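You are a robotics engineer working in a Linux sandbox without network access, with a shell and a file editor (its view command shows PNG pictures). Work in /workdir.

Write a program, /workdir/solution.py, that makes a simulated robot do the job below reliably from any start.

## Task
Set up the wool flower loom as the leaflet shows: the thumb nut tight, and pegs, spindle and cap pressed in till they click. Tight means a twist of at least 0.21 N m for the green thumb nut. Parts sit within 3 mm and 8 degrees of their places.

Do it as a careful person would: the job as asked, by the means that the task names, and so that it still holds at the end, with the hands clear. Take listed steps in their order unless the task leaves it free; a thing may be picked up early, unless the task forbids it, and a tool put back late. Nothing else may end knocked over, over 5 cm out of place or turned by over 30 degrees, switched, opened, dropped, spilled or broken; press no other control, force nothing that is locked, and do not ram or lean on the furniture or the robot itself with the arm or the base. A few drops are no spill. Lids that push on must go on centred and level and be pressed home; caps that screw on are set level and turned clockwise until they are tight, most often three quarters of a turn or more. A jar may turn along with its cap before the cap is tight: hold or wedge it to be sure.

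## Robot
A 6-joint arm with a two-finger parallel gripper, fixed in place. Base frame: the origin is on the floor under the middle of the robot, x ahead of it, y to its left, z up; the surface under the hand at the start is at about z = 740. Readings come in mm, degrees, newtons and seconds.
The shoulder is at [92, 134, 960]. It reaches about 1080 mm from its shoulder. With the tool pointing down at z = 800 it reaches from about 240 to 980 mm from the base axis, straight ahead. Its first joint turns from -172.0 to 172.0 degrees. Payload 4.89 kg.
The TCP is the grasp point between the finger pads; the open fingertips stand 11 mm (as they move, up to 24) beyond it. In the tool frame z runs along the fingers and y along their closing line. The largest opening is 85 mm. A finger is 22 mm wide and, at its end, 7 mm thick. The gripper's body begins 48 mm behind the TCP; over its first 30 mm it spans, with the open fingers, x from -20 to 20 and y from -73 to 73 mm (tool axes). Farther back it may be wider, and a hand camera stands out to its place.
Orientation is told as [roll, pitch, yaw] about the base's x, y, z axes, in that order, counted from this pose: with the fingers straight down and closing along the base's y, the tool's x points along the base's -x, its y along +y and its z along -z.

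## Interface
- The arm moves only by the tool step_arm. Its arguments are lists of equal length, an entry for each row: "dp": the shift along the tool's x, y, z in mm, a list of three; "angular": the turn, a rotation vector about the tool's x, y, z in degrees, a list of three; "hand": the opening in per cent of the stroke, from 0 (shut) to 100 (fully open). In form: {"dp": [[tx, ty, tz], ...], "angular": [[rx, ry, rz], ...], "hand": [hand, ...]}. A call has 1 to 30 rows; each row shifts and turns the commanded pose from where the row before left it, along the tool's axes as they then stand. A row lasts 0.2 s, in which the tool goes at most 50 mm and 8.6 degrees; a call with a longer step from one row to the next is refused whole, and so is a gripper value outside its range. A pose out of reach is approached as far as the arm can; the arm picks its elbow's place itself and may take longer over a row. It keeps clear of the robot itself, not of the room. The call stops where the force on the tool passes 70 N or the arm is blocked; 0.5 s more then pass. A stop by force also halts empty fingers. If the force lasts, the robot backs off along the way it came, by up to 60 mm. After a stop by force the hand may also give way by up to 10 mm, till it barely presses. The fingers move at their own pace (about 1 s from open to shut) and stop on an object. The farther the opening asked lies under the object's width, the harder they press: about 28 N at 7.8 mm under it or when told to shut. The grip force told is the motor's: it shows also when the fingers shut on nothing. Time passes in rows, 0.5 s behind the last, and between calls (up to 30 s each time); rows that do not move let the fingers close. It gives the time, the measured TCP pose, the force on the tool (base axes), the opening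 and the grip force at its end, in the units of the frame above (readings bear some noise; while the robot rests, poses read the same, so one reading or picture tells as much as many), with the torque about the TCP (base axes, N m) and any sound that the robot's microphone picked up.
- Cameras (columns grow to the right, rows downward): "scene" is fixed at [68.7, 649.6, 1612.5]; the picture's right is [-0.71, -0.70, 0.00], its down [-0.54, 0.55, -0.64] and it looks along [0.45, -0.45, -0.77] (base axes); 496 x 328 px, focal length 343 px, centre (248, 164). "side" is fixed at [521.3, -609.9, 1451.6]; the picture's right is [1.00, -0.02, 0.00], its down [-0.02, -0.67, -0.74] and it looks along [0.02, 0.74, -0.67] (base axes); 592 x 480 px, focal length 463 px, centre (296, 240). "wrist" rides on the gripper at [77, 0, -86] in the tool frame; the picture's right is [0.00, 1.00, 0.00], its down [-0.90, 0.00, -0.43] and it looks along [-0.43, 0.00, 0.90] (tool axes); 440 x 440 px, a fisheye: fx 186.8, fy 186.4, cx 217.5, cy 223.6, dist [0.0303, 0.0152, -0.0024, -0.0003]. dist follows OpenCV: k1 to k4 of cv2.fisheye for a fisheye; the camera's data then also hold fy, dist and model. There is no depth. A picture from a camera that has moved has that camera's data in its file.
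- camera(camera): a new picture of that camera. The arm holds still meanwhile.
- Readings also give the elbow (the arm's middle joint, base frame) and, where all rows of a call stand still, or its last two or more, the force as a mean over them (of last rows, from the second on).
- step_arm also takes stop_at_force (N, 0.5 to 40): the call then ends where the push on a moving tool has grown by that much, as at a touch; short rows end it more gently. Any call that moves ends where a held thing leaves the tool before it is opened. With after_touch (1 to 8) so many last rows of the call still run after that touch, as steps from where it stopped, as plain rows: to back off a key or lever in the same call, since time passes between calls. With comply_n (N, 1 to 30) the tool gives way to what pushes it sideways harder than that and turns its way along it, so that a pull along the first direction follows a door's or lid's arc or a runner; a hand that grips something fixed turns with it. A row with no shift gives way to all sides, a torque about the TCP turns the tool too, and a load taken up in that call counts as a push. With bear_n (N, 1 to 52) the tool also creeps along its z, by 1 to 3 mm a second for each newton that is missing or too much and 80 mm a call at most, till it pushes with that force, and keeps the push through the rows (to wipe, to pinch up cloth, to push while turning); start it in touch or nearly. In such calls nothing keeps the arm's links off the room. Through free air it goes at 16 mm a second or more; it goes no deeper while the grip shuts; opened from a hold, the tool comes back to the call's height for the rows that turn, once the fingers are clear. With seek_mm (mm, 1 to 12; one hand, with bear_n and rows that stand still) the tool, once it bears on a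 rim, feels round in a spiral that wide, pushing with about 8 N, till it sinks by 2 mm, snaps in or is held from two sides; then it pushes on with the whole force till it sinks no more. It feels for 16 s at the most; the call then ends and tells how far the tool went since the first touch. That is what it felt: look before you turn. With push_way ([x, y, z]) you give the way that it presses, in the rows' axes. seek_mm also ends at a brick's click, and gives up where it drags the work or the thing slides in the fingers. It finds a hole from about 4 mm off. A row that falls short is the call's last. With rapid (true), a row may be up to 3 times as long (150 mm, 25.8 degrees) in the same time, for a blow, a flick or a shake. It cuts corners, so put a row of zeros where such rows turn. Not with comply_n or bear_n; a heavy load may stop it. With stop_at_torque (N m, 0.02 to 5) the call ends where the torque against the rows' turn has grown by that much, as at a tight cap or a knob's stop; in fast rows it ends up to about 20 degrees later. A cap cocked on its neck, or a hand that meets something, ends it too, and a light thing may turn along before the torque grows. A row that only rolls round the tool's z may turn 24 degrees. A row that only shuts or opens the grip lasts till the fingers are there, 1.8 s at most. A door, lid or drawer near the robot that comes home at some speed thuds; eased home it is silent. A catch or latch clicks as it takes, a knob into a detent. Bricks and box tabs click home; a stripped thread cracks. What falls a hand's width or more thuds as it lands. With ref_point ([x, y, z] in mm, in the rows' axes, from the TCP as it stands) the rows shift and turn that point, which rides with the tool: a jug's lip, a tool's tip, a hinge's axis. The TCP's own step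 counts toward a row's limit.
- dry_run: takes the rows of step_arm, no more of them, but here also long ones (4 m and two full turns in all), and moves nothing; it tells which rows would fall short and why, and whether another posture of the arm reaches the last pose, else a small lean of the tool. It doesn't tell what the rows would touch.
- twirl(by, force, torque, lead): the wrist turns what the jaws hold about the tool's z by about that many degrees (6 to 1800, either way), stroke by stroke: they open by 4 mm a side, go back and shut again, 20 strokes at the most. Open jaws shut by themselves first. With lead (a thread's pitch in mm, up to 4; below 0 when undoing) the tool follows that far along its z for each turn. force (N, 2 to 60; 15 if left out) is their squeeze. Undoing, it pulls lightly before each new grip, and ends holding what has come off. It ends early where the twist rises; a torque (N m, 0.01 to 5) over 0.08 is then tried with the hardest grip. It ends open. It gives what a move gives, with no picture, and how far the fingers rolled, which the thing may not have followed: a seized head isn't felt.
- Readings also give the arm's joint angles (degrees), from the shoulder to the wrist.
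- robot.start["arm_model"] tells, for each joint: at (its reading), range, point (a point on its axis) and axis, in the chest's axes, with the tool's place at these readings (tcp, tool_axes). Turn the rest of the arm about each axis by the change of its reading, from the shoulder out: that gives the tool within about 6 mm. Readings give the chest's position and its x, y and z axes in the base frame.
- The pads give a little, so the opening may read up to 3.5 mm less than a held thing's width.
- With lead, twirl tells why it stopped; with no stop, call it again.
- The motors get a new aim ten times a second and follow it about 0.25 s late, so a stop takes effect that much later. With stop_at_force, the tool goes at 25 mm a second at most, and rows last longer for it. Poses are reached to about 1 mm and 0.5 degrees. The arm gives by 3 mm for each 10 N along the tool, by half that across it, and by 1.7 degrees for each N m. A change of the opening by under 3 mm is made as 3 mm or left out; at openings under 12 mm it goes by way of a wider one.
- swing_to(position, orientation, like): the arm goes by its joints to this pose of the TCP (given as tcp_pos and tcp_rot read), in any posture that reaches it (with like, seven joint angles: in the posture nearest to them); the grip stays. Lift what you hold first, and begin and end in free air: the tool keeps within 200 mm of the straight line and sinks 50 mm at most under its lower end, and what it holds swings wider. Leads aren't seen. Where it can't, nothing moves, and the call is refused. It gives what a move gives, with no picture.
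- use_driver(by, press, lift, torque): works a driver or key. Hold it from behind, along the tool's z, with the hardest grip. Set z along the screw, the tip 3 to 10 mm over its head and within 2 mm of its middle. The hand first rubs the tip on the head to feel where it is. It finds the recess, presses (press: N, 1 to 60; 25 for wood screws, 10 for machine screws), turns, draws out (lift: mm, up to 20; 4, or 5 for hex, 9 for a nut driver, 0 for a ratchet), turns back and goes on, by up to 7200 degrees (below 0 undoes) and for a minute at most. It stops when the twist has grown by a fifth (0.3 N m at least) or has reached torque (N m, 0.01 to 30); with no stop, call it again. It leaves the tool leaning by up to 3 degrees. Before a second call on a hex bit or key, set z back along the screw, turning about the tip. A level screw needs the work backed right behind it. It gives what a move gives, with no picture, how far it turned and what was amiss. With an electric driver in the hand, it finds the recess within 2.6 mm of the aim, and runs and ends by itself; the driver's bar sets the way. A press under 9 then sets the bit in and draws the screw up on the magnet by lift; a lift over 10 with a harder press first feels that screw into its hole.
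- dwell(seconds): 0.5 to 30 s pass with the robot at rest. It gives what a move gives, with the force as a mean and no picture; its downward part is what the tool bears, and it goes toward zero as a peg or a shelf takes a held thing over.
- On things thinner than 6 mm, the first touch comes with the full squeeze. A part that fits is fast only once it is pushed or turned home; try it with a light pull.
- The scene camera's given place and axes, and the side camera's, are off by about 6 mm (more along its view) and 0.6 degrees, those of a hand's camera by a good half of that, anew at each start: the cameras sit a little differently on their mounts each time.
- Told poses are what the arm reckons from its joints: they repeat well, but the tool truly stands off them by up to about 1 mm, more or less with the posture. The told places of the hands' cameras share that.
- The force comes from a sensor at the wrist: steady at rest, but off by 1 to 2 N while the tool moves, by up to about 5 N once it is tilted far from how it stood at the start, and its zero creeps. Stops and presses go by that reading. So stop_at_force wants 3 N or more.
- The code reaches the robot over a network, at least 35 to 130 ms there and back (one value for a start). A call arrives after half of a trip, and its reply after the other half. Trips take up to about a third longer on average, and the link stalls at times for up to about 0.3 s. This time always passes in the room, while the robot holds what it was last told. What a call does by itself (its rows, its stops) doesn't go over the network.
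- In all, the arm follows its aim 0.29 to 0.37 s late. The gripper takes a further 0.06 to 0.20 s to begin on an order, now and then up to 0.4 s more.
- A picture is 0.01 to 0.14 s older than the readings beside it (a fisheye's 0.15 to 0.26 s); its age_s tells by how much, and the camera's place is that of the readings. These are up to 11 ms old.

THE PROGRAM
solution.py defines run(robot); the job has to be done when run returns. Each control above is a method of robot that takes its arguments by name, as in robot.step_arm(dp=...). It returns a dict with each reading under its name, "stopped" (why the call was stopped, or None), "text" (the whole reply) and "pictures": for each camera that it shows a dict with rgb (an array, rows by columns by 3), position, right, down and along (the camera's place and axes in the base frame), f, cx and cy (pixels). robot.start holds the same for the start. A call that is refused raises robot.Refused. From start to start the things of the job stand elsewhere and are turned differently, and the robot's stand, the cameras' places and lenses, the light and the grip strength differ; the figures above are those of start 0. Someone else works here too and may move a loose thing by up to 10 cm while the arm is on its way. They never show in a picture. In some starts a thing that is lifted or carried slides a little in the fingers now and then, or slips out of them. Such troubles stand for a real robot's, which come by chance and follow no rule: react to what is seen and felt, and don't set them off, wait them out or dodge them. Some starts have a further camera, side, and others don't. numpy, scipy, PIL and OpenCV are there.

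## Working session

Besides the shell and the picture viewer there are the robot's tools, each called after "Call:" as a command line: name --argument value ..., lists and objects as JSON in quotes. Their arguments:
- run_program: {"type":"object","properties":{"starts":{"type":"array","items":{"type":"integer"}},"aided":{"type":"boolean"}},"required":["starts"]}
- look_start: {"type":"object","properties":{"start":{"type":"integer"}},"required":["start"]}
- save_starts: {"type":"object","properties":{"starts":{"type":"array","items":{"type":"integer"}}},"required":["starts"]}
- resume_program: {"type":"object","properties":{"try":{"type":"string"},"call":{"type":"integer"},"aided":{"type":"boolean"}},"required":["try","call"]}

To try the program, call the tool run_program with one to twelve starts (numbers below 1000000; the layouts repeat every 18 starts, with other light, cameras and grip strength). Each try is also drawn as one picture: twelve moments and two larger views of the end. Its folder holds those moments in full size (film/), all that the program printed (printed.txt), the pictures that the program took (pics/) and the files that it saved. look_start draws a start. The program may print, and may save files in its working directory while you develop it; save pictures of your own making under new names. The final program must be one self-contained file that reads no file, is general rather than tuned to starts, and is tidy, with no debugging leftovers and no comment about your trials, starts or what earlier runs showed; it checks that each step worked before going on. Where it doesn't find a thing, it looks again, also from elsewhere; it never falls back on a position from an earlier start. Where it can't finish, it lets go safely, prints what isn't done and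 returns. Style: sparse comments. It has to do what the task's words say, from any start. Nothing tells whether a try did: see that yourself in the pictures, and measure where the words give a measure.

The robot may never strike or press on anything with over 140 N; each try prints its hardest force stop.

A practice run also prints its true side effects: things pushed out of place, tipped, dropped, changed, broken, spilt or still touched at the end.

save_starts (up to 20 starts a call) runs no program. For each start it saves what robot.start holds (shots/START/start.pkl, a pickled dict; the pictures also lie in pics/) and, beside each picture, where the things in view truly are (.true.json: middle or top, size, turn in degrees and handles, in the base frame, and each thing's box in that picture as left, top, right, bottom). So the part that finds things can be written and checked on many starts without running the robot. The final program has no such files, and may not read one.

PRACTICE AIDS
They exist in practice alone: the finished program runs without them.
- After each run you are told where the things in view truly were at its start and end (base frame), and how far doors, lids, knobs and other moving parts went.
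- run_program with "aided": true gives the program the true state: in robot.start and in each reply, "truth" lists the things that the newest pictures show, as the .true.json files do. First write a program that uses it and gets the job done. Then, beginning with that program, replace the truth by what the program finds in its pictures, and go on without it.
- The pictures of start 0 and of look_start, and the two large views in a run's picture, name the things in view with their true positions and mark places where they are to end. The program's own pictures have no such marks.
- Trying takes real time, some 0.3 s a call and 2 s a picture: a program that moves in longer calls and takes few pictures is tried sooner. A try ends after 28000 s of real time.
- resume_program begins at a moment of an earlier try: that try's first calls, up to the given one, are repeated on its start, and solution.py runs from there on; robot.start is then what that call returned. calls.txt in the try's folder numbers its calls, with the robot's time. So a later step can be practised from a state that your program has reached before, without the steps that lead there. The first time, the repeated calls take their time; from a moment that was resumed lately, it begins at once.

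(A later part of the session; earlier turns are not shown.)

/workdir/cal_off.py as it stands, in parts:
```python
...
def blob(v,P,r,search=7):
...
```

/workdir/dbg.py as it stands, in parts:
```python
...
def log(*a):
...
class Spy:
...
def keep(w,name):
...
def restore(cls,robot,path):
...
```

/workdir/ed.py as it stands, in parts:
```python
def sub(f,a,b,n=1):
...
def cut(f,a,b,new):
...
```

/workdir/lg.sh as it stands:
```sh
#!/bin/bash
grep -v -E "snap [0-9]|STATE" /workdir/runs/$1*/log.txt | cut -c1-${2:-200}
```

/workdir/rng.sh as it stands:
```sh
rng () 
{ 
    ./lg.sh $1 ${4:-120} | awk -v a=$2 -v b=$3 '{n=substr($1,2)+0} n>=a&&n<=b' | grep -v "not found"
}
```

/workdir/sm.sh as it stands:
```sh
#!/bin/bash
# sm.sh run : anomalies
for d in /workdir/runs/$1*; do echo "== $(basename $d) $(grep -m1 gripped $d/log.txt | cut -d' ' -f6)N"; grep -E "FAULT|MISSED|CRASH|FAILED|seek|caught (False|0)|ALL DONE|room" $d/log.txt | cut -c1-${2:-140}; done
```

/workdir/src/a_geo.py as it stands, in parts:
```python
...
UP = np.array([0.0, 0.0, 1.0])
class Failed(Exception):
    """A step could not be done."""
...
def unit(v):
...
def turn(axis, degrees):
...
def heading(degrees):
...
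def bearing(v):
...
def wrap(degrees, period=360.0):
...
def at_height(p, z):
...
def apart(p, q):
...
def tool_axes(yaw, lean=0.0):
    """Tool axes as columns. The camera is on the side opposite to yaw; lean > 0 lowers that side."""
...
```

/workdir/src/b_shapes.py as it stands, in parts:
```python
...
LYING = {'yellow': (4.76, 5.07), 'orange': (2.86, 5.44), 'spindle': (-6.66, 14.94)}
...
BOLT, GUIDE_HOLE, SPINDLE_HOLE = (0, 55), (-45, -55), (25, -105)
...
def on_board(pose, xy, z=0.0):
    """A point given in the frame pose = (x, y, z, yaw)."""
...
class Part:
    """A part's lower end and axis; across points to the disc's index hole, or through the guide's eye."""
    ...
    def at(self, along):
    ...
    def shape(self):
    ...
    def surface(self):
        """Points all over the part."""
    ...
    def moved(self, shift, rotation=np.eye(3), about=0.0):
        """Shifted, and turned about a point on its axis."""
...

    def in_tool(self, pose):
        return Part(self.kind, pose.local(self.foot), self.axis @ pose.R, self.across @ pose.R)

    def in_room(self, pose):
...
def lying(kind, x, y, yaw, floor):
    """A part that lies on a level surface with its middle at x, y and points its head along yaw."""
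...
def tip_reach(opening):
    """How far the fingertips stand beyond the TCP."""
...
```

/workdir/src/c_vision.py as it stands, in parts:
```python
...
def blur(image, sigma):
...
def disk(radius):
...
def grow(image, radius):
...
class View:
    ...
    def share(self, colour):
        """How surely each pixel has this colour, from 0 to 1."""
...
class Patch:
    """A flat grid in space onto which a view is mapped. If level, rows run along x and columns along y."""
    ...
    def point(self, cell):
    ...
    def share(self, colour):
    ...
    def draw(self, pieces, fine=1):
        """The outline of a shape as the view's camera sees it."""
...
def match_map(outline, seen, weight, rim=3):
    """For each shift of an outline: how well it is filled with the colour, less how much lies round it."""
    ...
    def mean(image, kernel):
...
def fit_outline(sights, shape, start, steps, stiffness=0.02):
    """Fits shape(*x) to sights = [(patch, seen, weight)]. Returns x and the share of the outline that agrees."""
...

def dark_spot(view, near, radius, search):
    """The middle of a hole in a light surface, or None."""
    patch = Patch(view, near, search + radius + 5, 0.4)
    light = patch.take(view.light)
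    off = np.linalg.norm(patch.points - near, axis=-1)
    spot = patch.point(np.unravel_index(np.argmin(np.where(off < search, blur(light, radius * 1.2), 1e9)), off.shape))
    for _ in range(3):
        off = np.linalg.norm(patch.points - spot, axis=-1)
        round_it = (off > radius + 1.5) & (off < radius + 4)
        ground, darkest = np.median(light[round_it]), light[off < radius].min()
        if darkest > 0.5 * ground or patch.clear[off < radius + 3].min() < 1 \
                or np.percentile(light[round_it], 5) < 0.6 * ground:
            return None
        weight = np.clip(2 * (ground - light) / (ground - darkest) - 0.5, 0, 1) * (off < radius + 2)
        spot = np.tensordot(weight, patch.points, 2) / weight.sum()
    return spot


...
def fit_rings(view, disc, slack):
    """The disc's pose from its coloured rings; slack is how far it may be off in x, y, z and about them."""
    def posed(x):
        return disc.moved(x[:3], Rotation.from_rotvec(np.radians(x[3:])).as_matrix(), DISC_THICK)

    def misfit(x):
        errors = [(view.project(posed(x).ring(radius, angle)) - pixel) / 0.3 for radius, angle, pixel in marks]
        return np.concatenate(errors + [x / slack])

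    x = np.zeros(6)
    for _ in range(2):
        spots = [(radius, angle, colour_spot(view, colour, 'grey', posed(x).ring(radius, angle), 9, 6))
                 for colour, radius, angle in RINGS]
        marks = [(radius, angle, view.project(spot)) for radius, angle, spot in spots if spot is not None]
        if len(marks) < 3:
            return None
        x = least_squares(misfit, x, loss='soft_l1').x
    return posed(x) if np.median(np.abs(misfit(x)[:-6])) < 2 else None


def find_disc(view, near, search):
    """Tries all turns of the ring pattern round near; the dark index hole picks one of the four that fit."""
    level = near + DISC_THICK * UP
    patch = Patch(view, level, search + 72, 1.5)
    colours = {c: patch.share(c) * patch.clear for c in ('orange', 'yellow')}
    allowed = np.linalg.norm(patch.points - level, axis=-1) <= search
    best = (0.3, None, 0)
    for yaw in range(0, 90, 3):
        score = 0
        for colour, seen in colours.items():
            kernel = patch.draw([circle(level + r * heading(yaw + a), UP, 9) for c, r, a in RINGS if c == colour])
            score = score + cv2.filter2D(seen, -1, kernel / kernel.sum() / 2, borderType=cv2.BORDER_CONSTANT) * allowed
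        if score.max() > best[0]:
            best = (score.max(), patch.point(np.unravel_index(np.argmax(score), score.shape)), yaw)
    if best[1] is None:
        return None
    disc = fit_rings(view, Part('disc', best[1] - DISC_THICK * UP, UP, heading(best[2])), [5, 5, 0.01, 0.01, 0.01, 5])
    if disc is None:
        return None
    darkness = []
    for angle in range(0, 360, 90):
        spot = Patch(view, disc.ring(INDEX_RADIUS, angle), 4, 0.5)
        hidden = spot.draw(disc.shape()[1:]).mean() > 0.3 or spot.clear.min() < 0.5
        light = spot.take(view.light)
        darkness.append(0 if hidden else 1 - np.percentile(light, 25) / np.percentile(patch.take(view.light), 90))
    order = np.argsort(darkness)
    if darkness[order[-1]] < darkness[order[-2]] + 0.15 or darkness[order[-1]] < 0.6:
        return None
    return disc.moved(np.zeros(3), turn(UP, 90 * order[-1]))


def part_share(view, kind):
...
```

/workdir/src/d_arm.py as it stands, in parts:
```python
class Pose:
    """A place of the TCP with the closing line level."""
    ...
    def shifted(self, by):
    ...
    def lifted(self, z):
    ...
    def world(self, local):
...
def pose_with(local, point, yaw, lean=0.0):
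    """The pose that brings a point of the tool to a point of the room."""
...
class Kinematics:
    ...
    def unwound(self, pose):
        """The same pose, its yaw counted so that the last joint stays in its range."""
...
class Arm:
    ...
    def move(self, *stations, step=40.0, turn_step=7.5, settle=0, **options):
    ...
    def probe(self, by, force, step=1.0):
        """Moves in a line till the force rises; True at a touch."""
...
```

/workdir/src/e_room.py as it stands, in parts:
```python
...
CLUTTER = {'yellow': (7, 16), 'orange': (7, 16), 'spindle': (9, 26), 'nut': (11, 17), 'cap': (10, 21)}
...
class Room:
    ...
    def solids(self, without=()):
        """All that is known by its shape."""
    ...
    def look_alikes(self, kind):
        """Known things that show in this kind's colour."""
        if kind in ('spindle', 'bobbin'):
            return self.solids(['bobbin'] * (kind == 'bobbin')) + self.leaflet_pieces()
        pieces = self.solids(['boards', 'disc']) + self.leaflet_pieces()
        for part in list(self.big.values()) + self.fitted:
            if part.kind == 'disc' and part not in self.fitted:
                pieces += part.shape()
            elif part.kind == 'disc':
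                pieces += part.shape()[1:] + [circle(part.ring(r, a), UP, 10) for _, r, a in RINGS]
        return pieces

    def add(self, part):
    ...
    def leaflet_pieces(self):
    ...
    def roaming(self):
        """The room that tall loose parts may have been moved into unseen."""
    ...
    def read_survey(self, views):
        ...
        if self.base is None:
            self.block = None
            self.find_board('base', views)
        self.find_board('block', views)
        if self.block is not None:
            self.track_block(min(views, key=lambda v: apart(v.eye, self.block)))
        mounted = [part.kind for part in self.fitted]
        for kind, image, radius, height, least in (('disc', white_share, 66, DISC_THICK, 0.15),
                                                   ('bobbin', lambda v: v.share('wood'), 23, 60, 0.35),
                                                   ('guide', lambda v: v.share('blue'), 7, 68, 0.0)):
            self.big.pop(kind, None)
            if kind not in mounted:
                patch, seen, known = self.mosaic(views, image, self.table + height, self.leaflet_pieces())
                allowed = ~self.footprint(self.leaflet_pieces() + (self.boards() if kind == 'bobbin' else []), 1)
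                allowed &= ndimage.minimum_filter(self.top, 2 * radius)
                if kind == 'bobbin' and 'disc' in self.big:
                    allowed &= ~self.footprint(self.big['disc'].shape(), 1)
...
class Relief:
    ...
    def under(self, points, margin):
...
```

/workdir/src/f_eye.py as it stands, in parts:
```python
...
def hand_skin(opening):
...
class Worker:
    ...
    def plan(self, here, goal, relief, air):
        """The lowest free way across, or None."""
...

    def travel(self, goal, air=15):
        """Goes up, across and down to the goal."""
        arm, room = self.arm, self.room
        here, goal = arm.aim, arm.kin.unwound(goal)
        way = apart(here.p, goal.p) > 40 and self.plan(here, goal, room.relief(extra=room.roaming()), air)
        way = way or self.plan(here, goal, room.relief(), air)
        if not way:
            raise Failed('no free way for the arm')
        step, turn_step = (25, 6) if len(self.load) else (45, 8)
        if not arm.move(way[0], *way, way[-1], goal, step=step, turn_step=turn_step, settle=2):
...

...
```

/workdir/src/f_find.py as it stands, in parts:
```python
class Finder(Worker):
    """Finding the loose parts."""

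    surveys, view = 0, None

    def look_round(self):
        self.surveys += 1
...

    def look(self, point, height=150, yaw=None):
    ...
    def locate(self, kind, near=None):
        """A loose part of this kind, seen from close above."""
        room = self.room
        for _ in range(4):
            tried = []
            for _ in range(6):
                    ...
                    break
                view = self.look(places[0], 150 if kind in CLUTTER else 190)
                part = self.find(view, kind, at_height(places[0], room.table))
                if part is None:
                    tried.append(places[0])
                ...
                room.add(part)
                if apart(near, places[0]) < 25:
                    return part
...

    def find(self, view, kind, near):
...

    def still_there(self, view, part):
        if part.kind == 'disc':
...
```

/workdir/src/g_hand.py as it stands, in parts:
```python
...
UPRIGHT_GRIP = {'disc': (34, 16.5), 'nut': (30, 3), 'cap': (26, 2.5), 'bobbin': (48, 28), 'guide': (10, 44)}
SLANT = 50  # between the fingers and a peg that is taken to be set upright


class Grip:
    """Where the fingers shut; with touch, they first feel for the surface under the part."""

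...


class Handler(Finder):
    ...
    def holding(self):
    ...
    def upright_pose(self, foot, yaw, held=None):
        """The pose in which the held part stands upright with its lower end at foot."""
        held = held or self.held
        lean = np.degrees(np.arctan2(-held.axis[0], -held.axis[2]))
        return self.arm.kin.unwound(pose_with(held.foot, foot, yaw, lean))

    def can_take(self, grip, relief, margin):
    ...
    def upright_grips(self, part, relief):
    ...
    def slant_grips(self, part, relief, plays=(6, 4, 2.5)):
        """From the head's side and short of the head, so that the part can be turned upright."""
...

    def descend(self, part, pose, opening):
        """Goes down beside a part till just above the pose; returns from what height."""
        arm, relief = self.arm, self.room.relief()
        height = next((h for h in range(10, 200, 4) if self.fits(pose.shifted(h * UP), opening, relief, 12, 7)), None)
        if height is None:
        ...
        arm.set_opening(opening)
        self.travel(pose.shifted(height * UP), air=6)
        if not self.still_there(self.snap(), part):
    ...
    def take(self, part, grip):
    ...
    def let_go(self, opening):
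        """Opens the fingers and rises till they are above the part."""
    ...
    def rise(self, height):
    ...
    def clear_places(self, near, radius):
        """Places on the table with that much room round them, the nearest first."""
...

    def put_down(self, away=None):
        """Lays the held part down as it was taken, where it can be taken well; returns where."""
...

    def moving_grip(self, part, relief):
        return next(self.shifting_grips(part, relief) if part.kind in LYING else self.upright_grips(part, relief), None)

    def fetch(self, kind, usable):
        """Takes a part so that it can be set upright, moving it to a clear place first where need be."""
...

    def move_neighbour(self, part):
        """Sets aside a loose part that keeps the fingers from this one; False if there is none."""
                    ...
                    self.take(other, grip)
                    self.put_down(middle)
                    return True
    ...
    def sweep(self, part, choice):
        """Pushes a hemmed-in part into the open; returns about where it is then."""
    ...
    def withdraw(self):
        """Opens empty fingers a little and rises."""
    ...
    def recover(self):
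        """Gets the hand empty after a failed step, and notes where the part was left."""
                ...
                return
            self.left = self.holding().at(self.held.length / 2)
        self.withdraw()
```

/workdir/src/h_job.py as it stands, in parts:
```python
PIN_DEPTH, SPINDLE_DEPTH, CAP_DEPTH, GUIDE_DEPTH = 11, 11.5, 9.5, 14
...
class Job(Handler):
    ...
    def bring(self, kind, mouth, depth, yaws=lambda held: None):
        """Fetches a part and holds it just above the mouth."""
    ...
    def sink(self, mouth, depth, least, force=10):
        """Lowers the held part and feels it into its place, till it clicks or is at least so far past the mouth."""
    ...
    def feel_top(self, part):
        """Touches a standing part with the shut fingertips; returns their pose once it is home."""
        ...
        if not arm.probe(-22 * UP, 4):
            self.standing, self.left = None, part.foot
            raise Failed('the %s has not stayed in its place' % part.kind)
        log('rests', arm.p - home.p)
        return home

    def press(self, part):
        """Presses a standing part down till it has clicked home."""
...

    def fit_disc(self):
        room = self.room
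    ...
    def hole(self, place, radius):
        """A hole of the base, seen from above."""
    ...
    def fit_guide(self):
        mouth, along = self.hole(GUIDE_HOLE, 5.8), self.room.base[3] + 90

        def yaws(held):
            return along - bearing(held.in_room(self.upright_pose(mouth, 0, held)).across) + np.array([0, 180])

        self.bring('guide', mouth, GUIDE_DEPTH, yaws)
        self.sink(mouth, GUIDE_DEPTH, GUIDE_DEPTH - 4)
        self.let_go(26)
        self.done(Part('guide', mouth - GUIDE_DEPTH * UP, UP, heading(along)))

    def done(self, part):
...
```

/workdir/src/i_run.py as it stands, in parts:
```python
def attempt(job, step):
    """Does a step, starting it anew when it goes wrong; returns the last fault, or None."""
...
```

Call:
run_program --starts '[45,14,15,16,17,21]'

```text
start 45: the program ran to its end; ended at 1322 s after 514 calls; force stops 0; side effects: none; picture: runs/026_start45/film.png
truly, at the start (base frame, mm): white petal disc middle [481.0, 584.0, 755.0], turned 146.0 degrees; orange wool bobbin middle [682.0, 696.0, 770.0], turned -145.0 degrees; blue yarn guide middle [637.0, -10.0, 782.0], turned -90.0 degrees; green thumb nut middle [590.0, 781.0, 748.0], turned -165.0 degrees; orange loom peg middle [599.0, -122.0, 747.0], turned -150.0 degrees; orange loom peg middle [466.0, 224.0, 747.0], turned 66.0 degrees; orange loom peg middle [483.0, 100.0, 747.0], turned -21.0 degrees; orange loom peg middle [514.0, 169.0, 747.0], turned 4.0 degrees; yellow loom peg middle [721.0, 8.0, 747.0], turned -100.0 degrees; yellow loom peg middle [696.0, -69.0, 747.0], turned -28.0 degrees; yellow loom peg middle [679.0, 40.0, 747.0], turned -10.0 degrees; yellow loom peg middle [675.0, -126.0, 747.0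], turned -140.0 degrees; wooden spindle middle [461.0, -54.0, 750.0], turned -78.0 degrees; red spindle cap middle [515.0, -129.0, 750.0], turned -167.0 degrees
truly, at the end (base frame, mm): white petal disc middle [605.0, 355.0, 777.0], turned -90.0 degrees; orange wool bobbin middle [630.0, 195.0, 797.0], turned -173.0 degrees; blue yarn guide middle [560.0, 245.0, 782.0], turned -90.0 degrees; green thumb nut middle [605.0, 355.0, 800.0], turned 148.0 degrees; orange loom peg middle [605.0, 297.0, 793.0], turned -80.0 degrees; orange loom peg middle [604.0, 413.0, 793.0], turned 84.0 degrees; orange loom peg middle [663.0, 356.0, 793.0], turned -63.0 degrees; orange loom peg middle [547.0, 355.0, 793.0], turned 151.0 degrees; yellow loom peg middle [638.0, 389.0, 785.0], turned 91.0 degrees; yellow loom peg middle [638.0, 322.0, 785.0], turned -64.0 degrees; yellow loom peg middle [571.0, 388.0, 785.0], turned 175.0 degrees; yellow loom peg middle [572.0, 322.0, 785.0], turned -102.0 degrees; wooden spindle middle [630.0, 195.0, 794.0], turned 72.0 degrees; red spindle cap middle [630.0, 195.0, 839.0], turned -135.0 degrees; peg block middle [595.0, 32.0, 750.0], turned -90.0 degrees; leaflet middle [896.0, 313.0, 873.0], turned -100.0 degrees

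start 14: the program ran to its end; ended at 1186 s after 476 calls; force stops 0; side effects: none; picture: runs/026_start14/film.png
truly, at the start (base frame, mm): white petal disc middle [439.0, 475.0, 755.0], turned -151.0 degrees; orange wool bobbin middle [666.0, 684.0, 770.0], turned 89.0 degrees; blue yarn guide middle [724.0, 23.0, 782.0], turned -81.0 degrees; green thumb nut middle [657.0, 754.0, 748.0], turned -25.0 degrees; orange loom peg middle [776.0, 346.0, 747.0], turned 55.0 degrees; orange loom peg middle [678.0, -172.0, 747.0], turned 172.0 degrees; orange loom peg middle [512.0, -38.0, 747.0], turned 175.0 degrees; orange loom peg middle [530.0, 44.0, 747.0], turned -150.0 degrees; yellow loom peg middle [772.0, 261.0, 747.0], turned 49.0 degrees; yellow loom peg middle [754.0, 63.0, 747.0], turned 69.0 degrees; yellow loom peg middle [685.0, -93.0, 747.0], turned 14.0 degrees; yellow loom peg middle [589.0, 101.0, 747.0], turned -32.0 degrees; wooden spindle middle [518.0, 272.0, 750.0], turned -121.0 degrees; red spindle cap middle [789.0, -138.0, 750.0], turned 152.0 degrees
truly, at the end (base frame, mm): white petal disc middle [655.0, 355.0, 777.0], turned -90.0 degrees; orange wool bobbin middle [680.0, 194.0, 797.0], turned 60.0 degrees; blue yarn guide middle [610.0, 245.0, 782.0], turned -90.0 degrees; green thumb nut middle [655.0, 355.0, 800.0], turned -98.0 degrees; orange loom peg middle [597.0, 355.0, 793.0], turned 149.0 degrees; orange loom peg middle [655.0, 297.0, 793.0], turned -71.0 degrees; orange loom peg middle [654.0, 413.0, 793.0], turned 81.0 degrees; orange loom peg middle [713.0, 356.0, 793.0], turned -32.0 degrees; yellow loom peg middle [688.0, 389.0, 785.0], turned 103.0 degrees; yellow loom peg middle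 [688.0, 322.0, 785.0], turned -33.0 degrees; yellow loom peg middle [622.0, 322.0, 785.0], turned -104.0 degrees; yellow loom peg middle [621.0, 388.0, 785.0], turned 113.0 degrees; wooden spindle middle [680.0, 195.0, 794.0], turned 57.0 degrees; red spindle cap middle [680.0, 195.0, 839.0], turned 178.0 degrees; peg block middle [676.0, 58.0, 750.0], turned -81.0 degrees; leaflet middle [951.0, 209.0, 873.0], turned -81.0 degrees

start 15: the program ran to its end; ended at 1272 s after 518 calls; force stops 0; side effects: none; picture: runs/026_start15/film.png
truly, at the start (base frame, mm): white petal disc middle [665.0, 481.0, 755.0], turned 38.0 degrees; orange wool bobbin middle [563.0, 721.0, 770.0], turned 127.0 degrees; blue yarn guide middle [637.0, -60.0, 782.0], turned -90.0 degrees; green thumb nut middle [451.0, 299.0, 748.0], turned -102.0 degrees; orange loom peg middle [668.0, -5.0, 747.0], turned -96.0 degrees; orange loom peg middle [670.0, -150.0, 747.0], turned 54.0 degrees; orange loom peg middle [702.0, -48.0, 747.0], turned -52.0 degrees; orange loom peg middle [707.0, -90.0, 747.0], turned -2.0 degrees; yellow loom peg middle [477.0, -111.0, 747.0], turned -46.0 degrees; yellow loom peg middle [631.0, -118.0, 747.0], turned 42.0 degrees; yellow loom peg middle [731.0, 91.0, 747.0], turned 46.0 degrees; yellow loom peg middle [559.0, 87.0, 747.0], turned -93.0 degrees; wooden spindle middle [718.0, 32.0, 750.0], turned -144.0 degrees; red spindle cap middle [611.0, -179.0, 750.0], turned 177.0 degrees; peg block middle [595.0, -18.0, 750.0], turned -90.0 degrees; leaflet middle [887.0, 224.0, 873.0], turned -89.0 degrees
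truly, at the end (base frame, mm): white petal disc middle [605.0, 305.0, 777.0], turned -90.0 degrees; orange wool bobbin middle [629.0, 145.0, 797.0], turned 88.0 degrees; blue yarn guide middle [560.0, 195.0, 782.0], turned -90.0 degrees; green thumb nut middle [605.0, 305.0, 800.0], turned -125.0 degrees; orange loom peg middle [605.0, 247.0, 793.0], turned -79.0 degrees; orange loom peg middle [605.0, 363.0, 793.0], turned 59.0 degrees; orange loom peg middle [663.0, 306.0, 793.0], turned -88.0 degrees; orange loom peg middle [547.0, 305.0, 793.0], turned 145.0 degrees; yellow loom peg middle [572.0, 338.0, 785.0], turned 76.0 degrees; yellow loom peg middle [638.0, 272.0, 785.0], turned -36.0 degrees; yellow loom peg middle [638.0, 339.0, 785.0], turned 25.0 degrees; yellow loom peg middle [572.0, 272.0, 785.0], turned -61.0 degrees; wooden spindle middle [630.0, 145.0, 794.0], turned 121.0 degrees; red spindle cap middle [630.0, 145.0, 839.0], turned -154.0 degrees; peg block middle [595.0, -18.0, 750.0], turned -90.0 degrees; leaflet middle [887.0, 224.0, 873.0], turned -89.0 degrees

start 16: the program ran to its end; ended at 1187 s after 468 calls; force stops 0; side effects: none; picture: runs/026_start16/film.png
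truly, at the start (base frame, mm): white petal disc middle [701.0, 616.0, 755.0], turned 164.0 degrees; orange wool bobbin middle [558.0, 626.0, 770.0], turned -159.0 degrees; blue yarn guide middle [682.0, 31.0, 782.0], turned -82.0 degrees; green thumb nut middle [552.0, 479.0, 748.0], turned -131.0 degrees; orange loom peg middle [558.0, -32.0, 747.0], turned 139.0 degrees; orange loom peg middle [539.0, 223.0, 747.0], turned 33.0 degrees; orange loom peg middle [673.0, -48.0, 747.0], turned -148.0 degrees; orange loom peg middle [556.0, 41.0, 747.0], turned -174.0 degrees; yellow loom peg middle [763.0, 436.0, 747.0], turned 152.0 degrees; yellow loom peg middle [564.0, 198.0, 747.0], turned -151.0 degrees; yellow loom peg middle [677.0, -104.0, 747.0], turned 61.0 degrees; yellow loom peg middle [785.0, 258.0, 747.0], turned 86.0 degrees; wooden spindle middle [765.0, 379.0, 750.0], turned -165.0 degrees; red spindle cap middle [742.0, 120.0, 750.0], turned 158.0 degrees; peg block middle [635.0, 67.0, 750.0], turned -82.0 degrees
truly, at the end (base frame, mm): white petal disc middle [655.0, 405.0, 777.0], turned -90.0 degrees; orange wool bobbin middle [680.0, 245.0, 797.0], turned 172.0 degrees; blue yarn guide middle [610.0, 295.0, 782.0], turned -90.0 degrees; green thumb nut middle [655.0, 405.0, 800.0], turned -141.0 degrees; orange loom peg middle [713.0, 405.0, 793.0], turned -19.0 degrees; orange loom peg middle [597.0, 405.0, 793.0], turned 40.0 degrees; orange loom peg middle [655.0, 347.0, 793.0], turned -127.0 degrees; orange loom peg middle [655.0, 463.0, 793.0], turned 94.0 degrees; yellow loom peg middle [689.0, 372.0, 785.0], turned -26.0 degrees; yellow loom peg middle [622.0, 372.0, 785.0], turned -110.0 degrees; yellow loom peg middle [688.0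, 439.0, 785.0], turned 89.0 degrees; yellow loom peg middle [622.0, 439.0, 785.0], turned 106.0 degrees; wooden spindle middle [680.0, 245.0, 794.0], turned 83.0 degrees; red spindle cap middle [680.0, 245.0, 839.0], turned 148.0 degrees; peg block middle [635.0, 67.0, 750.0], turned -82.0 degrees; leaflet middle [949.0, 286.0, 873.0], turned -94.0 degrees

start 17: the program ran to its end; ended at 1160 s after 455 calls; force stops 0; side effects: none; picture: runs/026_start17/film.png
truly, at the start (base frame, mm): white petal disc middle [540.0, 477.0, 755.0], turned -145.0 degrees; orange wool bobbin middle [716.0, 742.0, 770.0], turned 11.0 degrees; blue yarn guide middle [737.0, -10.0, 782.0], turned -90.0 degrees; green thumb nut middle [691.0, 490.0, 748.0], turned 170.0 degrees; orange loom peg middle [739.0, 133.0, 747.0], turned 10.0 degrees; orange loom peg middle [708.0, -188.0, 747.0], turned 89.0 degrees; orange loom peg middle [601.0, 232.0, 747.0], turned 178.0 degrees; orange loom peg middle [575.0, -32.0, 747.0], turned -121.0 degrees; yellow loom peg middle [811.0, 23.0, 747.0], turned -88.0 degrees; yellow loom peg middle [771.0, -35.0, 747.0], turned 37.0 degrees; yellow loom peg middle [579.0, 149.0, 747.0], turned -87.0 degrees; yellow loom peg middle [804.0, 131.0, 747.0], turned -97.0 degrees; wooden spindle middle [601.0, -109.0, 750.0], turned 88.0 degrees; red spindle cap middle [827.0, -167.0, 750.0], turned -95.0 degrees; peg block middle [695.0, 32.0, 750.0], turned -90.0 degrees
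truly, at the end (base frame, mm): white petal disc middle [705.0, 355.0, 777.0], turned -90.0 degrees; orange wool bobbin middle [730.0, 195.0, 797.0], turned -20.0 degrees; blue yarn guide middle [660.0, 245.0, 782.0], turned -90.0 degrees; green thumb nut middle [705.0, 355.0, 800.0], turned 134.0 degrees; orange loom peg middle [705.0, 297.0, 793.0], turned -57.0 degrees; orange loom peg middle [706.0, 413.0, 793.0], turned 105.0 degrees; orange loom peg middle [763.0, 355.0, 793.0], turned -71.0 degrees; orange loom peg middle [647.0, 356.0, 793.0], turned -166.0 degrees; yellow loom peg middle [672.0, 389.0, 785.0], turned 111.0 degrees; yellow loom peg middle [672.0, 322.0, 785.0], turned -107.0 degrees; yellow loom peg middle [739.0, 388.0, 785.0], turned 87.0 degrees; yellow loom peg middle [738.0, 322.0, 785.0], turned -68.0 degrees; wooden spindle middle [730.0, 195.0, 794.0], turned 76.0 degrees; red spindle cap middle [730.0, 195.0, 839.0], turned -68.0 degrees; peg block middle [695.0, 32.0, 750.0], turned -90.0 degrees; leaflet middle [959.0, 258.0, 873.0], turned -92.0 degrees

start 21: the program ran to its end; ended at 1238 s after 482 calls; force stops 0; side effects: none; picture: runs/026_start21/film.png
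truly, at the start (base frame, mm): white petal disc middle [680.0, 561.0, 755.0], turned -173.0 degrees; orange wool bobbin middle [655.0, 738.0, 770.0], turned -140.0 degrees; blue yarn guide middle [637.0, -10.0, 782.0], turned -90.0 degrees; green thumb nut middle [456.0, 657.0, 748.0], turned -123.0 degrees; orange loom peg middle [621.0, -178.0, 747.0], turned 122.0 degrees; orange loom peg middle [465.0, 358.0, 747.0], turned -147.0 degrees; orange loom peg middle [662.0, -60.0, 747.0], turned -54.0 degrees; orange loom peg middle [714.0, -2.0, 747.0], turned 40.0 degrees; yellow loom peg middle [460.0, 154.0, 747.0], turned 105.0 degrees; yellow loom peg middle [482.0, 8.0, 747.0], turned 43.0 degrees; yellow loom peg middle [698.0, 294.0, 747.0], turned -17.0 degrees; yellow loom peg middle [700.0, -81.0, 747.0], turned 57.0 degrees; wooden spindle middle [469.0, 272.0, 750.0], turned 89.0 degrees; red spindle cap middle [418.0, -65.0, 750.0], turned 95.0 degrees; peg block middle [595.0, 32.0, 750.0], turned -90.0 degrees
truly, at the end (base frame, mm): white petal disc middle [605.0, 355.0, 777.0], turned -90.0 degrees; orange wool bobbin middle [630.0, 195.0, 797.0], turned -171.0 degrees; blue yarn guide middle [560.0, 245.0, 782.0], turned -90.0 degrees; green thumb nut middle [605.0, 355.0, 800.0], turned -165.0 degrees; orange loom peg middle [605.0, 413.0, 793.0], turned 76.0 degrees; orange loom peg middle [547.0, 355.0, 793.0], turned 176.0 degrees; orange loom peg middle [663.0, 355.0, 793.0], turned -47.0 degrees; orange loom peg middle [605.0, 297.0, 793.0], turned -62.0 degrees; yellow loom peg middle [572.0, 388.0, 785.0], turned 106.0 degrees; yellow loom peg middle [572.0, 322.0, 785.0], turned -80.0 degrees; yellow loom peg middle [639.0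, 322.0, 785.0], turned 28.0 degrees; yellow loom peg middle [638.0, 389.0, 785.0], turned 73.0 degrees; wooden spindle middle [630.0, 195.0, 794.0], turned 119.0 degrees; red spindle cap middle [630.0, 195.0, 839.0], turned -103.0 degrees; peg block middle [595.0, 32.0, 750.0], turned -90.0 degrees; leaflet middle [925.0, 287.0, 873.0], turned -82.0 degrees
```

```bash
cd /workdir; sed -i 's/|not found|/|/' sm.sh; ./sm.sh 026
```

```text
== 026_start14 29.4N
[40] FAULT the disc was lost in lifting
[93] sweep room ([750.35, 99.12, 766.1], 15.0, 0.0) ([785.29, -31.28, 766.1], 15.0, 0.0) 3
[100] swept room [-0.99, -1.52, -0.3] [0.2, 0.2, 0.1]
[476] ALL DONE cpu 30.27
== 026_start15 44.8N
[85] neighbour room ('orange', [652.0, -125.95, 745.74], [0.639, -0.767, 0.05], 39.8) True
[267] neighbour room ('orange', [728.3, -34.69, 745.74], [-0.914, -0.402, 0.05], -66.3) True
[518] ALL DONE cpu 31.71
== 026_start16 39.6N
[468] ALL DONE cpu 26.85
== 026_start17 44.4N
[455] ALL DONE cpu 26.44
== 026_start21 42.8N
[482] ALL DONE cpu 28.36
== 026_start45 33.8N
[179] FAULT the arm was stopped on its way: stopped in row 26: the held thing left the tool; the commanded pose is now the measured one
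[507] seek [-2.43, -0.37, 9.3] [1.6, 0.7, -1.9]  
[509] seek [-1.24, -0.51, 10.76] [-1.2, -2.8, -1.5]  
[514] ALL DONE cpu 30.3
```

```bash
cd /workdir && . rng.sh; rng 026_start45 503 514; rng 026_start45 172 190 150; rng 026_start14 36 46 150; cat runs/026*/log.txt | grep -E "pressed" | grep -v snap | wc -l;  cat runs/026*/log.txt | grep -B3 -E "rests" | grep -E "push (15)" | grep -v snap | head -5
```

```text
[505] push 5 [-0.13, -0.13, 7.4] 
[506] push 10 [-0.23, -0.25, 7.4] 
[507] seek [-2.43, -0.37, 9.3] [1.6, 0.7, -1.9]  
[508] push 10 [-2.57, -0.67, 9.2] 
[509] seek [-1.24, -0.51, 10.76] [-1.2, -2.8, -1.5]  
[510] push 10 [-0.71, 0.49, 10.8] 
[514] ALL DONE cpu 30.3
[174] touch [0.21, 0.54, -1.28]
[177] gripped yellow 12 11.5 33.4 [0.01, 0.34, -0.58]
[179] FAULT the arm was stopped on its way: stopped in row 26: the held thing left the tool; the commanded pose is now the measured one
[184] found yellow 0.76 [660.7, 248.67, 187.06] 0.92 762.4
[186] found yellow 0.73 [661.24, 248.72, 187.1] 0.92 762.4
[186] fetch ('yellow', [681.52, 251.25, 767.47], [-0.989, -0.123, 0.083], -82.9) False (180.0, 0.0, 28.0, 16.0)
[188] still yellow [-0.5, 0.0] -0.01
[36] still [-0.07, 0.12, -0.32]
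[39] gripped disc 34 33.8 29.4 [0.05, -0.29, -0.1]
[40] FAULT the disc was lost in lifting
[45] fetch ('disc', [440.6, 473.72, 740.2], [0.0, 0.0, 1.0], -128.3) True (22.35, 0.0, 50, 34)
1
[272] push 15 [-0.87, 1.41, 7.26] 
[412] push 15 [-0.78, -0.12, 9.89] 
```

```bash
cd /workdir && python3 - <<'E'
from ed import *
# --- vision
sub('src/c_vision.py','''def dark_spot(''','''def overlap(sights, pieces):
    drawn = [(patch.draw(pieces, 2), seen, weight) for patch, seen, weight in sights]
    return sum((w * np.minimum(d, s)).sum() for d, s, w in drawn) / (sum((w * np.maximum(d, s)).sum() for d, s, w in drawn) + 1)


def fit_pose(sights, kind, middle):
    """The pose, any way up, in which a part near middle fills its outlines best; and how well."""
    length = Part(kind, middle).length
    heights = np.linspace(-0.99, 0.99, 130)
    axes = [z * UP + np.sqrt(1 - z * z) * heading(137.5 * i) for i, z in enumerate(heights)]
    guesses = []
    for axis, roll in product(axes, (0, 45, 90, 135) if kind == 'guide' else (0,)):
        part = Part(kind, middle - length / 2 * axis, axis, turn(axis, roll) @ unit(np.cross(axis, UP)))
        maps = [match_map(patch.draw(part.shape()), seen, weight) for patch, seen, weight in sights]
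        guesses.append((sum(m[len(m) // 2 - 9:len(m) // 2 + 10, len(m) // 2 - 9:len(m) // 2 + 10].max() for m in maps), part))
    starts = []
    for _, part in sorted(guesses, key=lambda guess: -guess[0]):
        if len(starts) < 5 and all(part.axis @ other.axis < 0.8 for other in starts):
            starts.append(part)
    fits = []
    for start in starts + [starts[0].flipped()]:
        def posed(*x):
            return start.moved(x[:3], Rotation.from_rotvec(np.radians(x[3:])).as_matrix(), length / 2)

        for _ in range(2):
            start = posed(*fit_outline(sights, lambda *x: posed(*x).shape(), np.zeros(6), [0.8] * 3 + [100 / length] * 3)[0])
        fits.append((overlap(sights, start.shape()), start))
    log('poses', [(round(float(s), 3), p.axis.round(2).tolist()) for s, p in fits])
    return max(fits, key=lambda fit: fit[0])[::-1]


def dark_spot(''')
sub('src/b_shapes.py','''    def in_tool(self''','''    def flipped(self):
        return Part(self.kind, self.at(self.length), -self.axis, self.across)

    def slope(self):
        return float(np.degrees(np.arcsin(np.clip(self.axis[2], -1, 1))))

    def in_tool(self''')
sub('src/c_vision.py','''def find_disc(view, near, search):
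    """Tries all turns of the ring pattern round near; the dark index hole picks one of the four that fit."""''','''def find_disc(view, near, search, tilt=0.01):
    """Tries all turns of the ring pattern round near; the dark index hole picks one of the four that fit."""''')
sub('src/c_vision.py','''[5, 5, 0.01, 0.01, 0.01, 5])''','''[5, 5, tilt, tilt, tilt, 5])''')
sub('src/c_vision.py','''    for _ in range(2):
        spots''','''    for _ in range(4):
        spots''')
sub('src/c_vision.py','''    return disc.moved(np.zeros(3), turn(UP, 90 * order[-1]))''','''    return disc.moved(0, turn(disc.axis, 90 * order[-1]))''')
sub('src/e_room.py',"('bobbin', lambda v: v.share('wood'), 23, 60, 0.35)","('bobbin', lambda v: part_share(v, 'bobbin'), 23, 60, 0.3)")
sub('src/e_room.py',"""        pieces = self.solids(['boards', 'disc']) + self.leaflet_pieces()
""","""        pieces = self.solids(['boards', 'disc'] + ['guide'] * (kind == 'guide')) + self.leaflet_pieces()
""")
# --- finder
sub('src/f_find.py','''                view = self.look(places[0], 150 if kind in CLUTTER else 190)
                part = self.find(view, kind, at_height(places[0], room.table))
''','''                place = at_height(places[0], room.table)
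                view = self.look(place, 150 if kind in CLUTTER and kind not in self.fallen else 190)
                part = self.inspect(view, kind, place) if kind in self.fallen else self.find(view, kind, place)
''')
sub('src/f_find.py',"if apart(near, places[0]) < 25:","if apart(near, place) < 25 or kind in self.fallen:")
sub('src/f_find.py','    surveys, view = 0, None\n','    surveys, view, fallen = 0, None, frozenset()\n')
sub('src/f_find.py','''    def still_there(''','''    def blob(self, view, kind, near):
        """Where the nearest thing of this kind's colour shows, or None."""
        patch = Patch(view, near, 170, 1.0)
        mask = (patch.take(part_share(view, kind)) > 0.5) & (patch.clear > 0.9)
        mask &= grow(patch.draw(self.room.look_alikes(kind)), 3) == 0
        mask = cv2.morphologyEx(mask.astype(np.uint8), cv2.MORPH_OPEN, disk(12 if kind == 'bobbin' else 2))
        _, _, stats, middles = cv2.connectedComponentsWithStats(mask)
        spots = [patch.point(m[::-1]) for m, area in zip(middles[1:], stats[1:, cv2.CC_STAT_AREA]) if area > 110]
        return min(spots, key=lambda spot: apart(spot, near), default=None)

    def inspect(self, view, kind, near):
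        """A fallen part near a place, however it has come to lie; or None."""
        room = self.room
        if kind == 'disc':
            discs = (find_disc(view, near + z * UP, 110, 12) for z in range(0, 61, 10))
            return next(filter(None, discs), None)
        spot = self.blob(view, kind, at_height(near, room.floor(near) + 10))
        if spot is None:
            return None
        floor, out = room.floor(spot), bearing(spot)
        ray = view.eye + np.outer((room.table + np.arange(4, 90, 2) - view.eye[2]) / (spot - view.eye)[2], spot - view.eye)
        views = [view] + [self.look(spot - 95 * heading(out + a), floor - room.table + 150, out + a) for a in (-115, 0, 115)]
        shares = [[Patch(v, p, 8, 2, level=False).take(part_share(v, kind)).mean() for p in ray] for v in views[1:]]
        middle, ground = ray[np.argmax(blur(np.sum(shares, 0, dtype=np.float32), 2))], room.relief([Part(kind, spot)], clutter=False)
        sights = []
        for v in views:
            patch = Patch(v, middle, Part(kind, middle).length / 2 + 32, 0.8, level=False)
            hidden = np.any([ground.under(p, 0) + room.table > p[..., 2] + 2
                             for p in (patch.points + s * unit(v.eye - patch.points) for s in range(24, 90, 6))], 0)
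            weight = patch.clear * ~hidden * (grow(patch.draw(room.look_alikes(kind)), 2) == 0)
            sights.append((patch, patch.take(part_share(v, kind)), weight.astype(np.float32)))
        part, fit = fit_pose(sights, kind, middle)
        log('inspected', part, fit, middle)
        return self.settled(part) if fit > 0.4 else None

    def settled(self, part):
        """The part, put exactly into its normal rest if it is nearly so."""
        if part.kind in ('nut', 'bobbin') and part.slope() < 0:
            part = part.flipped()
        middle, lowest = part.at(part.length / 2), part.surface()[:, 2].min()
        floor = self.room.floor(middle)
        floor = floor if abs(lowest - floor) < 5 else lowest
        if part.kind in LYING and abs(part.slope() - LYING[part.kind][0]) < 8 and floor != lowest:
            return lying(part.kind, *middle[:2], bearing(part.axis), floor)
        if part.kind not in LYING and part.slope() > 78:
            return Part(part.kind, at_height(middle, floor), UP, unit(at_height(part.across, 0)))
        return part.moved((floor - lowest) * UP)

    def still_there(''')
# --- hand
sub('src/f_eye.py','def travel(self, goal, air=15):','def travel(self, goal, air=15, extra=()):')
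sub('src/f_eye.py','room.relief(extra=room.roaming()), air)','room.relief(extra=[*extra, *room.roaming()]), air)')
sub('src/f_eye.py','self.plan(here, goal, room.relief(), air)','self.plan(here, goal, room.relief(extra=extra), air)')
sub('src/g_hand.py','''        arm, relief = self.arm, self.room.relief()
        height =''','''        arm, relief = self.arm, self.room.relief(extra=part.shape())
        height =''')
sub('src/g_hand.py','self.travel(pose.shifted(height * UP), air=6)','self.travel(pose.shifted(height * UP), 6, part.shape())')
sub('src/g_hand.py','''SLANT = 50''','''# Where a tumbled part can be held across its axis: from, to, and its width there.
WAIST = {'yellow': (14, 26, 12), 'orange': (14, 42, 12), 'spindle': (30, 70, 10), 'disc': (22, 28, 34), 'nut': (7, 13, 30),
         'cap': (6, 13, 26), 'bobbin': (24, 36, 48), 'guide': (24, 40, 10)}
SLANT = 50''')
sub('src/g_hand.py','''class Grip:''','''def tumbled(part):
    if part.kind in LYING:
        return abs(part.slope() - LYING[part.kind][0]) > 0.01
    return part.slope() < 85


def upright_lean(held):
    """The lean of the hand at which a held part stands upright."""
    return float(np.degrees(np.arctan2(-held.axis[0], -held.axis[2])))


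class Grip:''')
sub('src/g_hand.py','''        lean = np.degrees(np.arctan2(-held.axis[0], -held.axis[2]))
        return self.arm.kin.unwound(pose_with(held.foot, foot, yaw, lean))''','''        return self.arm.kin.unwound(pose_with(held.foot, foot, yaw, upright_lean(held)))''')
sub('src/g_hand.py','''    def descend(''','''    def righting_grips(self, part, relief, halfway=True):
        """(grip, lean to set it down at) for bringing a tumbled part to its normal rest, or else onto its side."""
        first, last, width = WAIST[part.kind]
        points, fingers = part.surface(), hand_skin(width)[0]
        side = 90 - LYING[part.kind][0] if part.kind in LYING else 90
        rests = [(side, -side)] if part.kind in LYING else [(0, 180) if part.kind in ('nut', 'bobbin') else (0,), (90, -90)]
        yaws = bearing(part.axis) + np.array([0, 180]) if abs(part.slope()) < 78 else bearing(part.foot) + np.arange(0, 360, 30)
        spots = list(product((10, 7, 4, 2.5), (0, 4, -4, 8, -8), sorted(np.linspace(first, last, 5), key=lambda s: abs(2 * s - first - last))))
        for rest, play, lean, yaw in product(rests[:1 + halfway], (6, 3), sorted(range(-60, 46, 5), key=abs), yaws):
            upright = upright_lean(part.in_tool(Pose(part.foot, yaw, lean)))
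            down = min((wrap(upright + change) for change in rest), key=abs)
            if not -60 < down < 46 or max(abs(down), abs(lean)) > 5 + abs(down - lean) * 0.7 and play > 3:
                continue
            for deep, x, along in spots:
                pose = self.arm.kin.unwound(pose_with([x, 0, tip_reach(width) - deep], part.at(along), yaw, lean))
                local, vertical = pose.local(points), tool_axes(0, down)[2]
                between = local[(np.abs(local[:, 0]) < 12.5) & (local[:, 2] < tip_reach(width) + 1)]
                grip = Grip(pose, width + 2 * play, width)
                if np.abs(between[:, 1]).max() < width / 2 + 1.5 and between[:, 2].min() > -44 \\
                        and (fingers @ vertical).min() > (local @ vertical).min() - 1.5 and self.can_take(grip, relief, play):
                    yield grip, down
                    break

    def descend(''')
cut('src/g_hand.py','    def put_down(','    def moving_grip(','''    def put_down(self, lean=None, away=None):
        """Lays the held part down where it can be taken well, by default as it was taken; returns where."""
        arm, room, held = self.arm, self.room, self.held
        relief, kind = room.relief(), held.kind
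        radius = np.linalg.norm(self.load - held.at(held.length / 2), axis=1).max() + 25
        places = [p for p in self.clear_places(arm.p, radius) if away is None or apart(p, away) > 150]
        for place, change in product(places[:150], sorted(range(-180, 180, 30), key=abs)):
            pose = Pose([0, 0, 0], self.grip.pose.yaw + change, self.grip.pose.lean if lean is None else lean)
            lowest = min(pose.world(np.vstack([self.load, hand_skin(round(arm.opening))[0]]))[:, 2])
            middle = held.in_room(pose).at(held.length / 2)
            pose = arm.kin.unwound(pose.shifted(at_height(place - middle[:2], room.table - lowest)))
            if not self.can_take(Grip(pose, self.grip.opening + 8, 0, True), relief, 6):
                continue
            part = self.settled(held.in_room(pose))
            if kind in LYING and not any(self.slant_grips(lying(kind, *place, bearing(part.axis), room.table), relief, [9])):
                continue
            if kind not in LYING and abs(part.slope()) < 20 and not any(self.righting_grips(part, relief, False)):
                continue
            self.travel(pose.shifted(18 * UP), air=10)
            arm.probe(-28 * UP, 4)
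            self.let_go(min(85, self.grip.opening + 8))
            room.add(part)
            return at_height(place, room.table)
        raise Failed('no clear place on the table')

''')
cut('src/g_hand.py','    def fetch(','    def move_neighbour(','''    def choose_grip(self, part, usable):
        """(grip, whether the part can be fitted from it, the lean to set it down at otherwise)."""
        relief = self.room.relief([part])
        if tumbled(part):
            grip, lean = next(self.righting_grips(part, relief), (None, None))
            return grip, False, lean
        if part.kind not in LYING:
            grips = self.upright_grips(part, relief)
        else:
            grips = self.slant_grips(part, relief) if part.foot[2] < self.room.table + 16 else []
        grip = next((grip for grip in grips if usable(part, grip)), None)
        return grip or self.moving_grip(part, relief), grip is not None, None

    def fetch(self, kind, usable):
        """Takes a part so that it can be set upright, moving it to a clear place first where need be."""
        near, self.left, pushes = self.left, None, 0
        for _ in range(14):
            part = self.locate(kind, near)
            near = part.at(part.length / 2)
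            grip, fitting, lean = self.choose_grip(part, usable)
            log('fetch', part, fitting, lean, grip and (grip.pose.yaw - bearing(part.axis), grip.pose.lean, grip.opening, grip.width))
            try:
                if grip:
                    self.take(part, grip)
                    if abs(self.arm.opening - grip.width) > 3 and fitting:
                        self.fallen |= {kind}
                    elif fitting:
                        return
                    near = self.put_down(lean)
                elif not self.move_neighbour(part):
                    pushes += 1
                    near = self.sweep(part, pushes // 3)
            except Missed as why:
                log('MISSED', why)
                self.withdraw()
        raise Failed('the %s could not be taken' % kind)

''')
sub('src/g_hand.py','self.put_down(middle)','self.put_down(away=middle)')
sub('src/g_hand.py','''            self.left = self.holding().at(self.held.length / 2)
''','''            self.left = self.holding().at(self.held.length / 2)
            self.fallen |= {self.held.kind}
''')
sub('src/h_job.py','''            self.standing, self.left = None, part.foot
''','''            self.standing, self.left = None, part.foot
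            self.fallen |= {part.kind}
''')
sub('src/h_job.py','''        mouth, along = self.hole(GUIDE_HOLE, 5.8), self.room.base[3] + 90

        def yaws(held):
            return along - bearing(held.in_room(self.upright_pose(mouth, 0, held)).across) + np.array([0, 180])

        self.bring('guide', mouth, GUIDE_DEPTH, yaws)
        self.sink(mouth, GUIDE_DEPTH, GUIDE_DEPTH - 4)
        self.let_go(26)
        self.done(Part('guide', mouth - GUIDE_DEPTH * UP, UP, heading(along)))
''','''        along = self.room.base[3] + 90

        def yaws(held):
            return along - bearing(held.in_room(self.upright_pose(mouth, 0, held)).across) + np.array([0, 180])

        if self.standing is None:
            mouth = self.hole(GUIDE_HOLE, 5.8)
            self.bring('guide', mouth, GUIDE_DEPTH, yaws)
            self.sink(mouth, GUIDE_DEPTH, 4.5)
            self.let_go(26)
            self.standing = Part('guide', mouth - GUIDE_DEPTH * UP, UP, heading(along))
        self.press(self.standing, (8, 14))
        self.done(self.standing)
''')
cut('src/h_job.py','    def press(','    def fit_disc(','''    def press(self, part, forces=(20, 26, 32)):
        """Presses a standing part down till it is home; all but the guide click."""
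        arm, home = self.arm, self.feel_top(part)
        for force in forces:
            arm.probe(-25 * UP, force)
            log('pressed', arm.p - home.p, arm.heard)
            seated = arm.p[2] < home.p[2] + 2
            if seated and ('snap' in arm.heard or part.kind == 'guide'):
                break
            arm.move(home.lifted(arm.p[2] + 4), step=3, settle=2)
        if not seated:
            raise Failed('the %s does not go home' % part.kind)
        self.rise(20)

''')
open('x5.py','w').write('''
def drop(w,kind,where,tilt,height,yaw=None):
    log('===== DROP',kind,where,tilt,height)
    w.fetch(kind,lambda p,g:True)
    where=on_board(w.room.base,where)
    lean=np.clip(upright_lean(w.held)+tilt,-60,45)
    for yaw in bearing(where)+np.array([0,60,-60,120,-120]):
      for up in (0,20,40):
        pose=w.arm.kin.unwound(pose_with(w.held.at(w.held.length/2),at_height(where,w.room.table+height+up),yaw,lean))
        if w.fits(pose,70,w.room.relief(),8,8): break
      else: continue
      break
    w.travel(pose,air=5); w.arm.fingers(w.arm.opening+22); w.recover()
def trial(w,todo):
    for t in todo:
        why=attempt(w,lambda:drop(w,*t))
        if why: log('FAILED',why); break
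    else:
        why=attempt(w,lambda:(w.fetch(todo[-1][0],lambda p,g:True),None)[1]); log('LAST',why)
    keep(w,'end')
''')
E
cat > dr.sh <<'E'
#!/bin/bash
# dr.sh run state "todo list"
cd /workdir; cp x5.py x4.py; cat >> x4.py <<F
def run(robot):
    try: trial(restore(Job,Spy(robot),'/workdir/runs/$1/$2.state'),$3)
    except Exception: log('CRASH',traceback.format_exc()[-900:])
F
./build.sh dbg.py x4.py; grep "STATE $2 " runs/$1/log.txt
E
chmod +x dr.sh; ./dr.sh 026_start16 s12 "[('cap',(-160,-40),45,110),('cap',(-82,-60),-60,90),('cap',(-160,0),-60,140),('cap',(-40,-90),30,90),('cap',(-160,0),-55,70)]"
```

```text
[427] STATE s12 call 427
```

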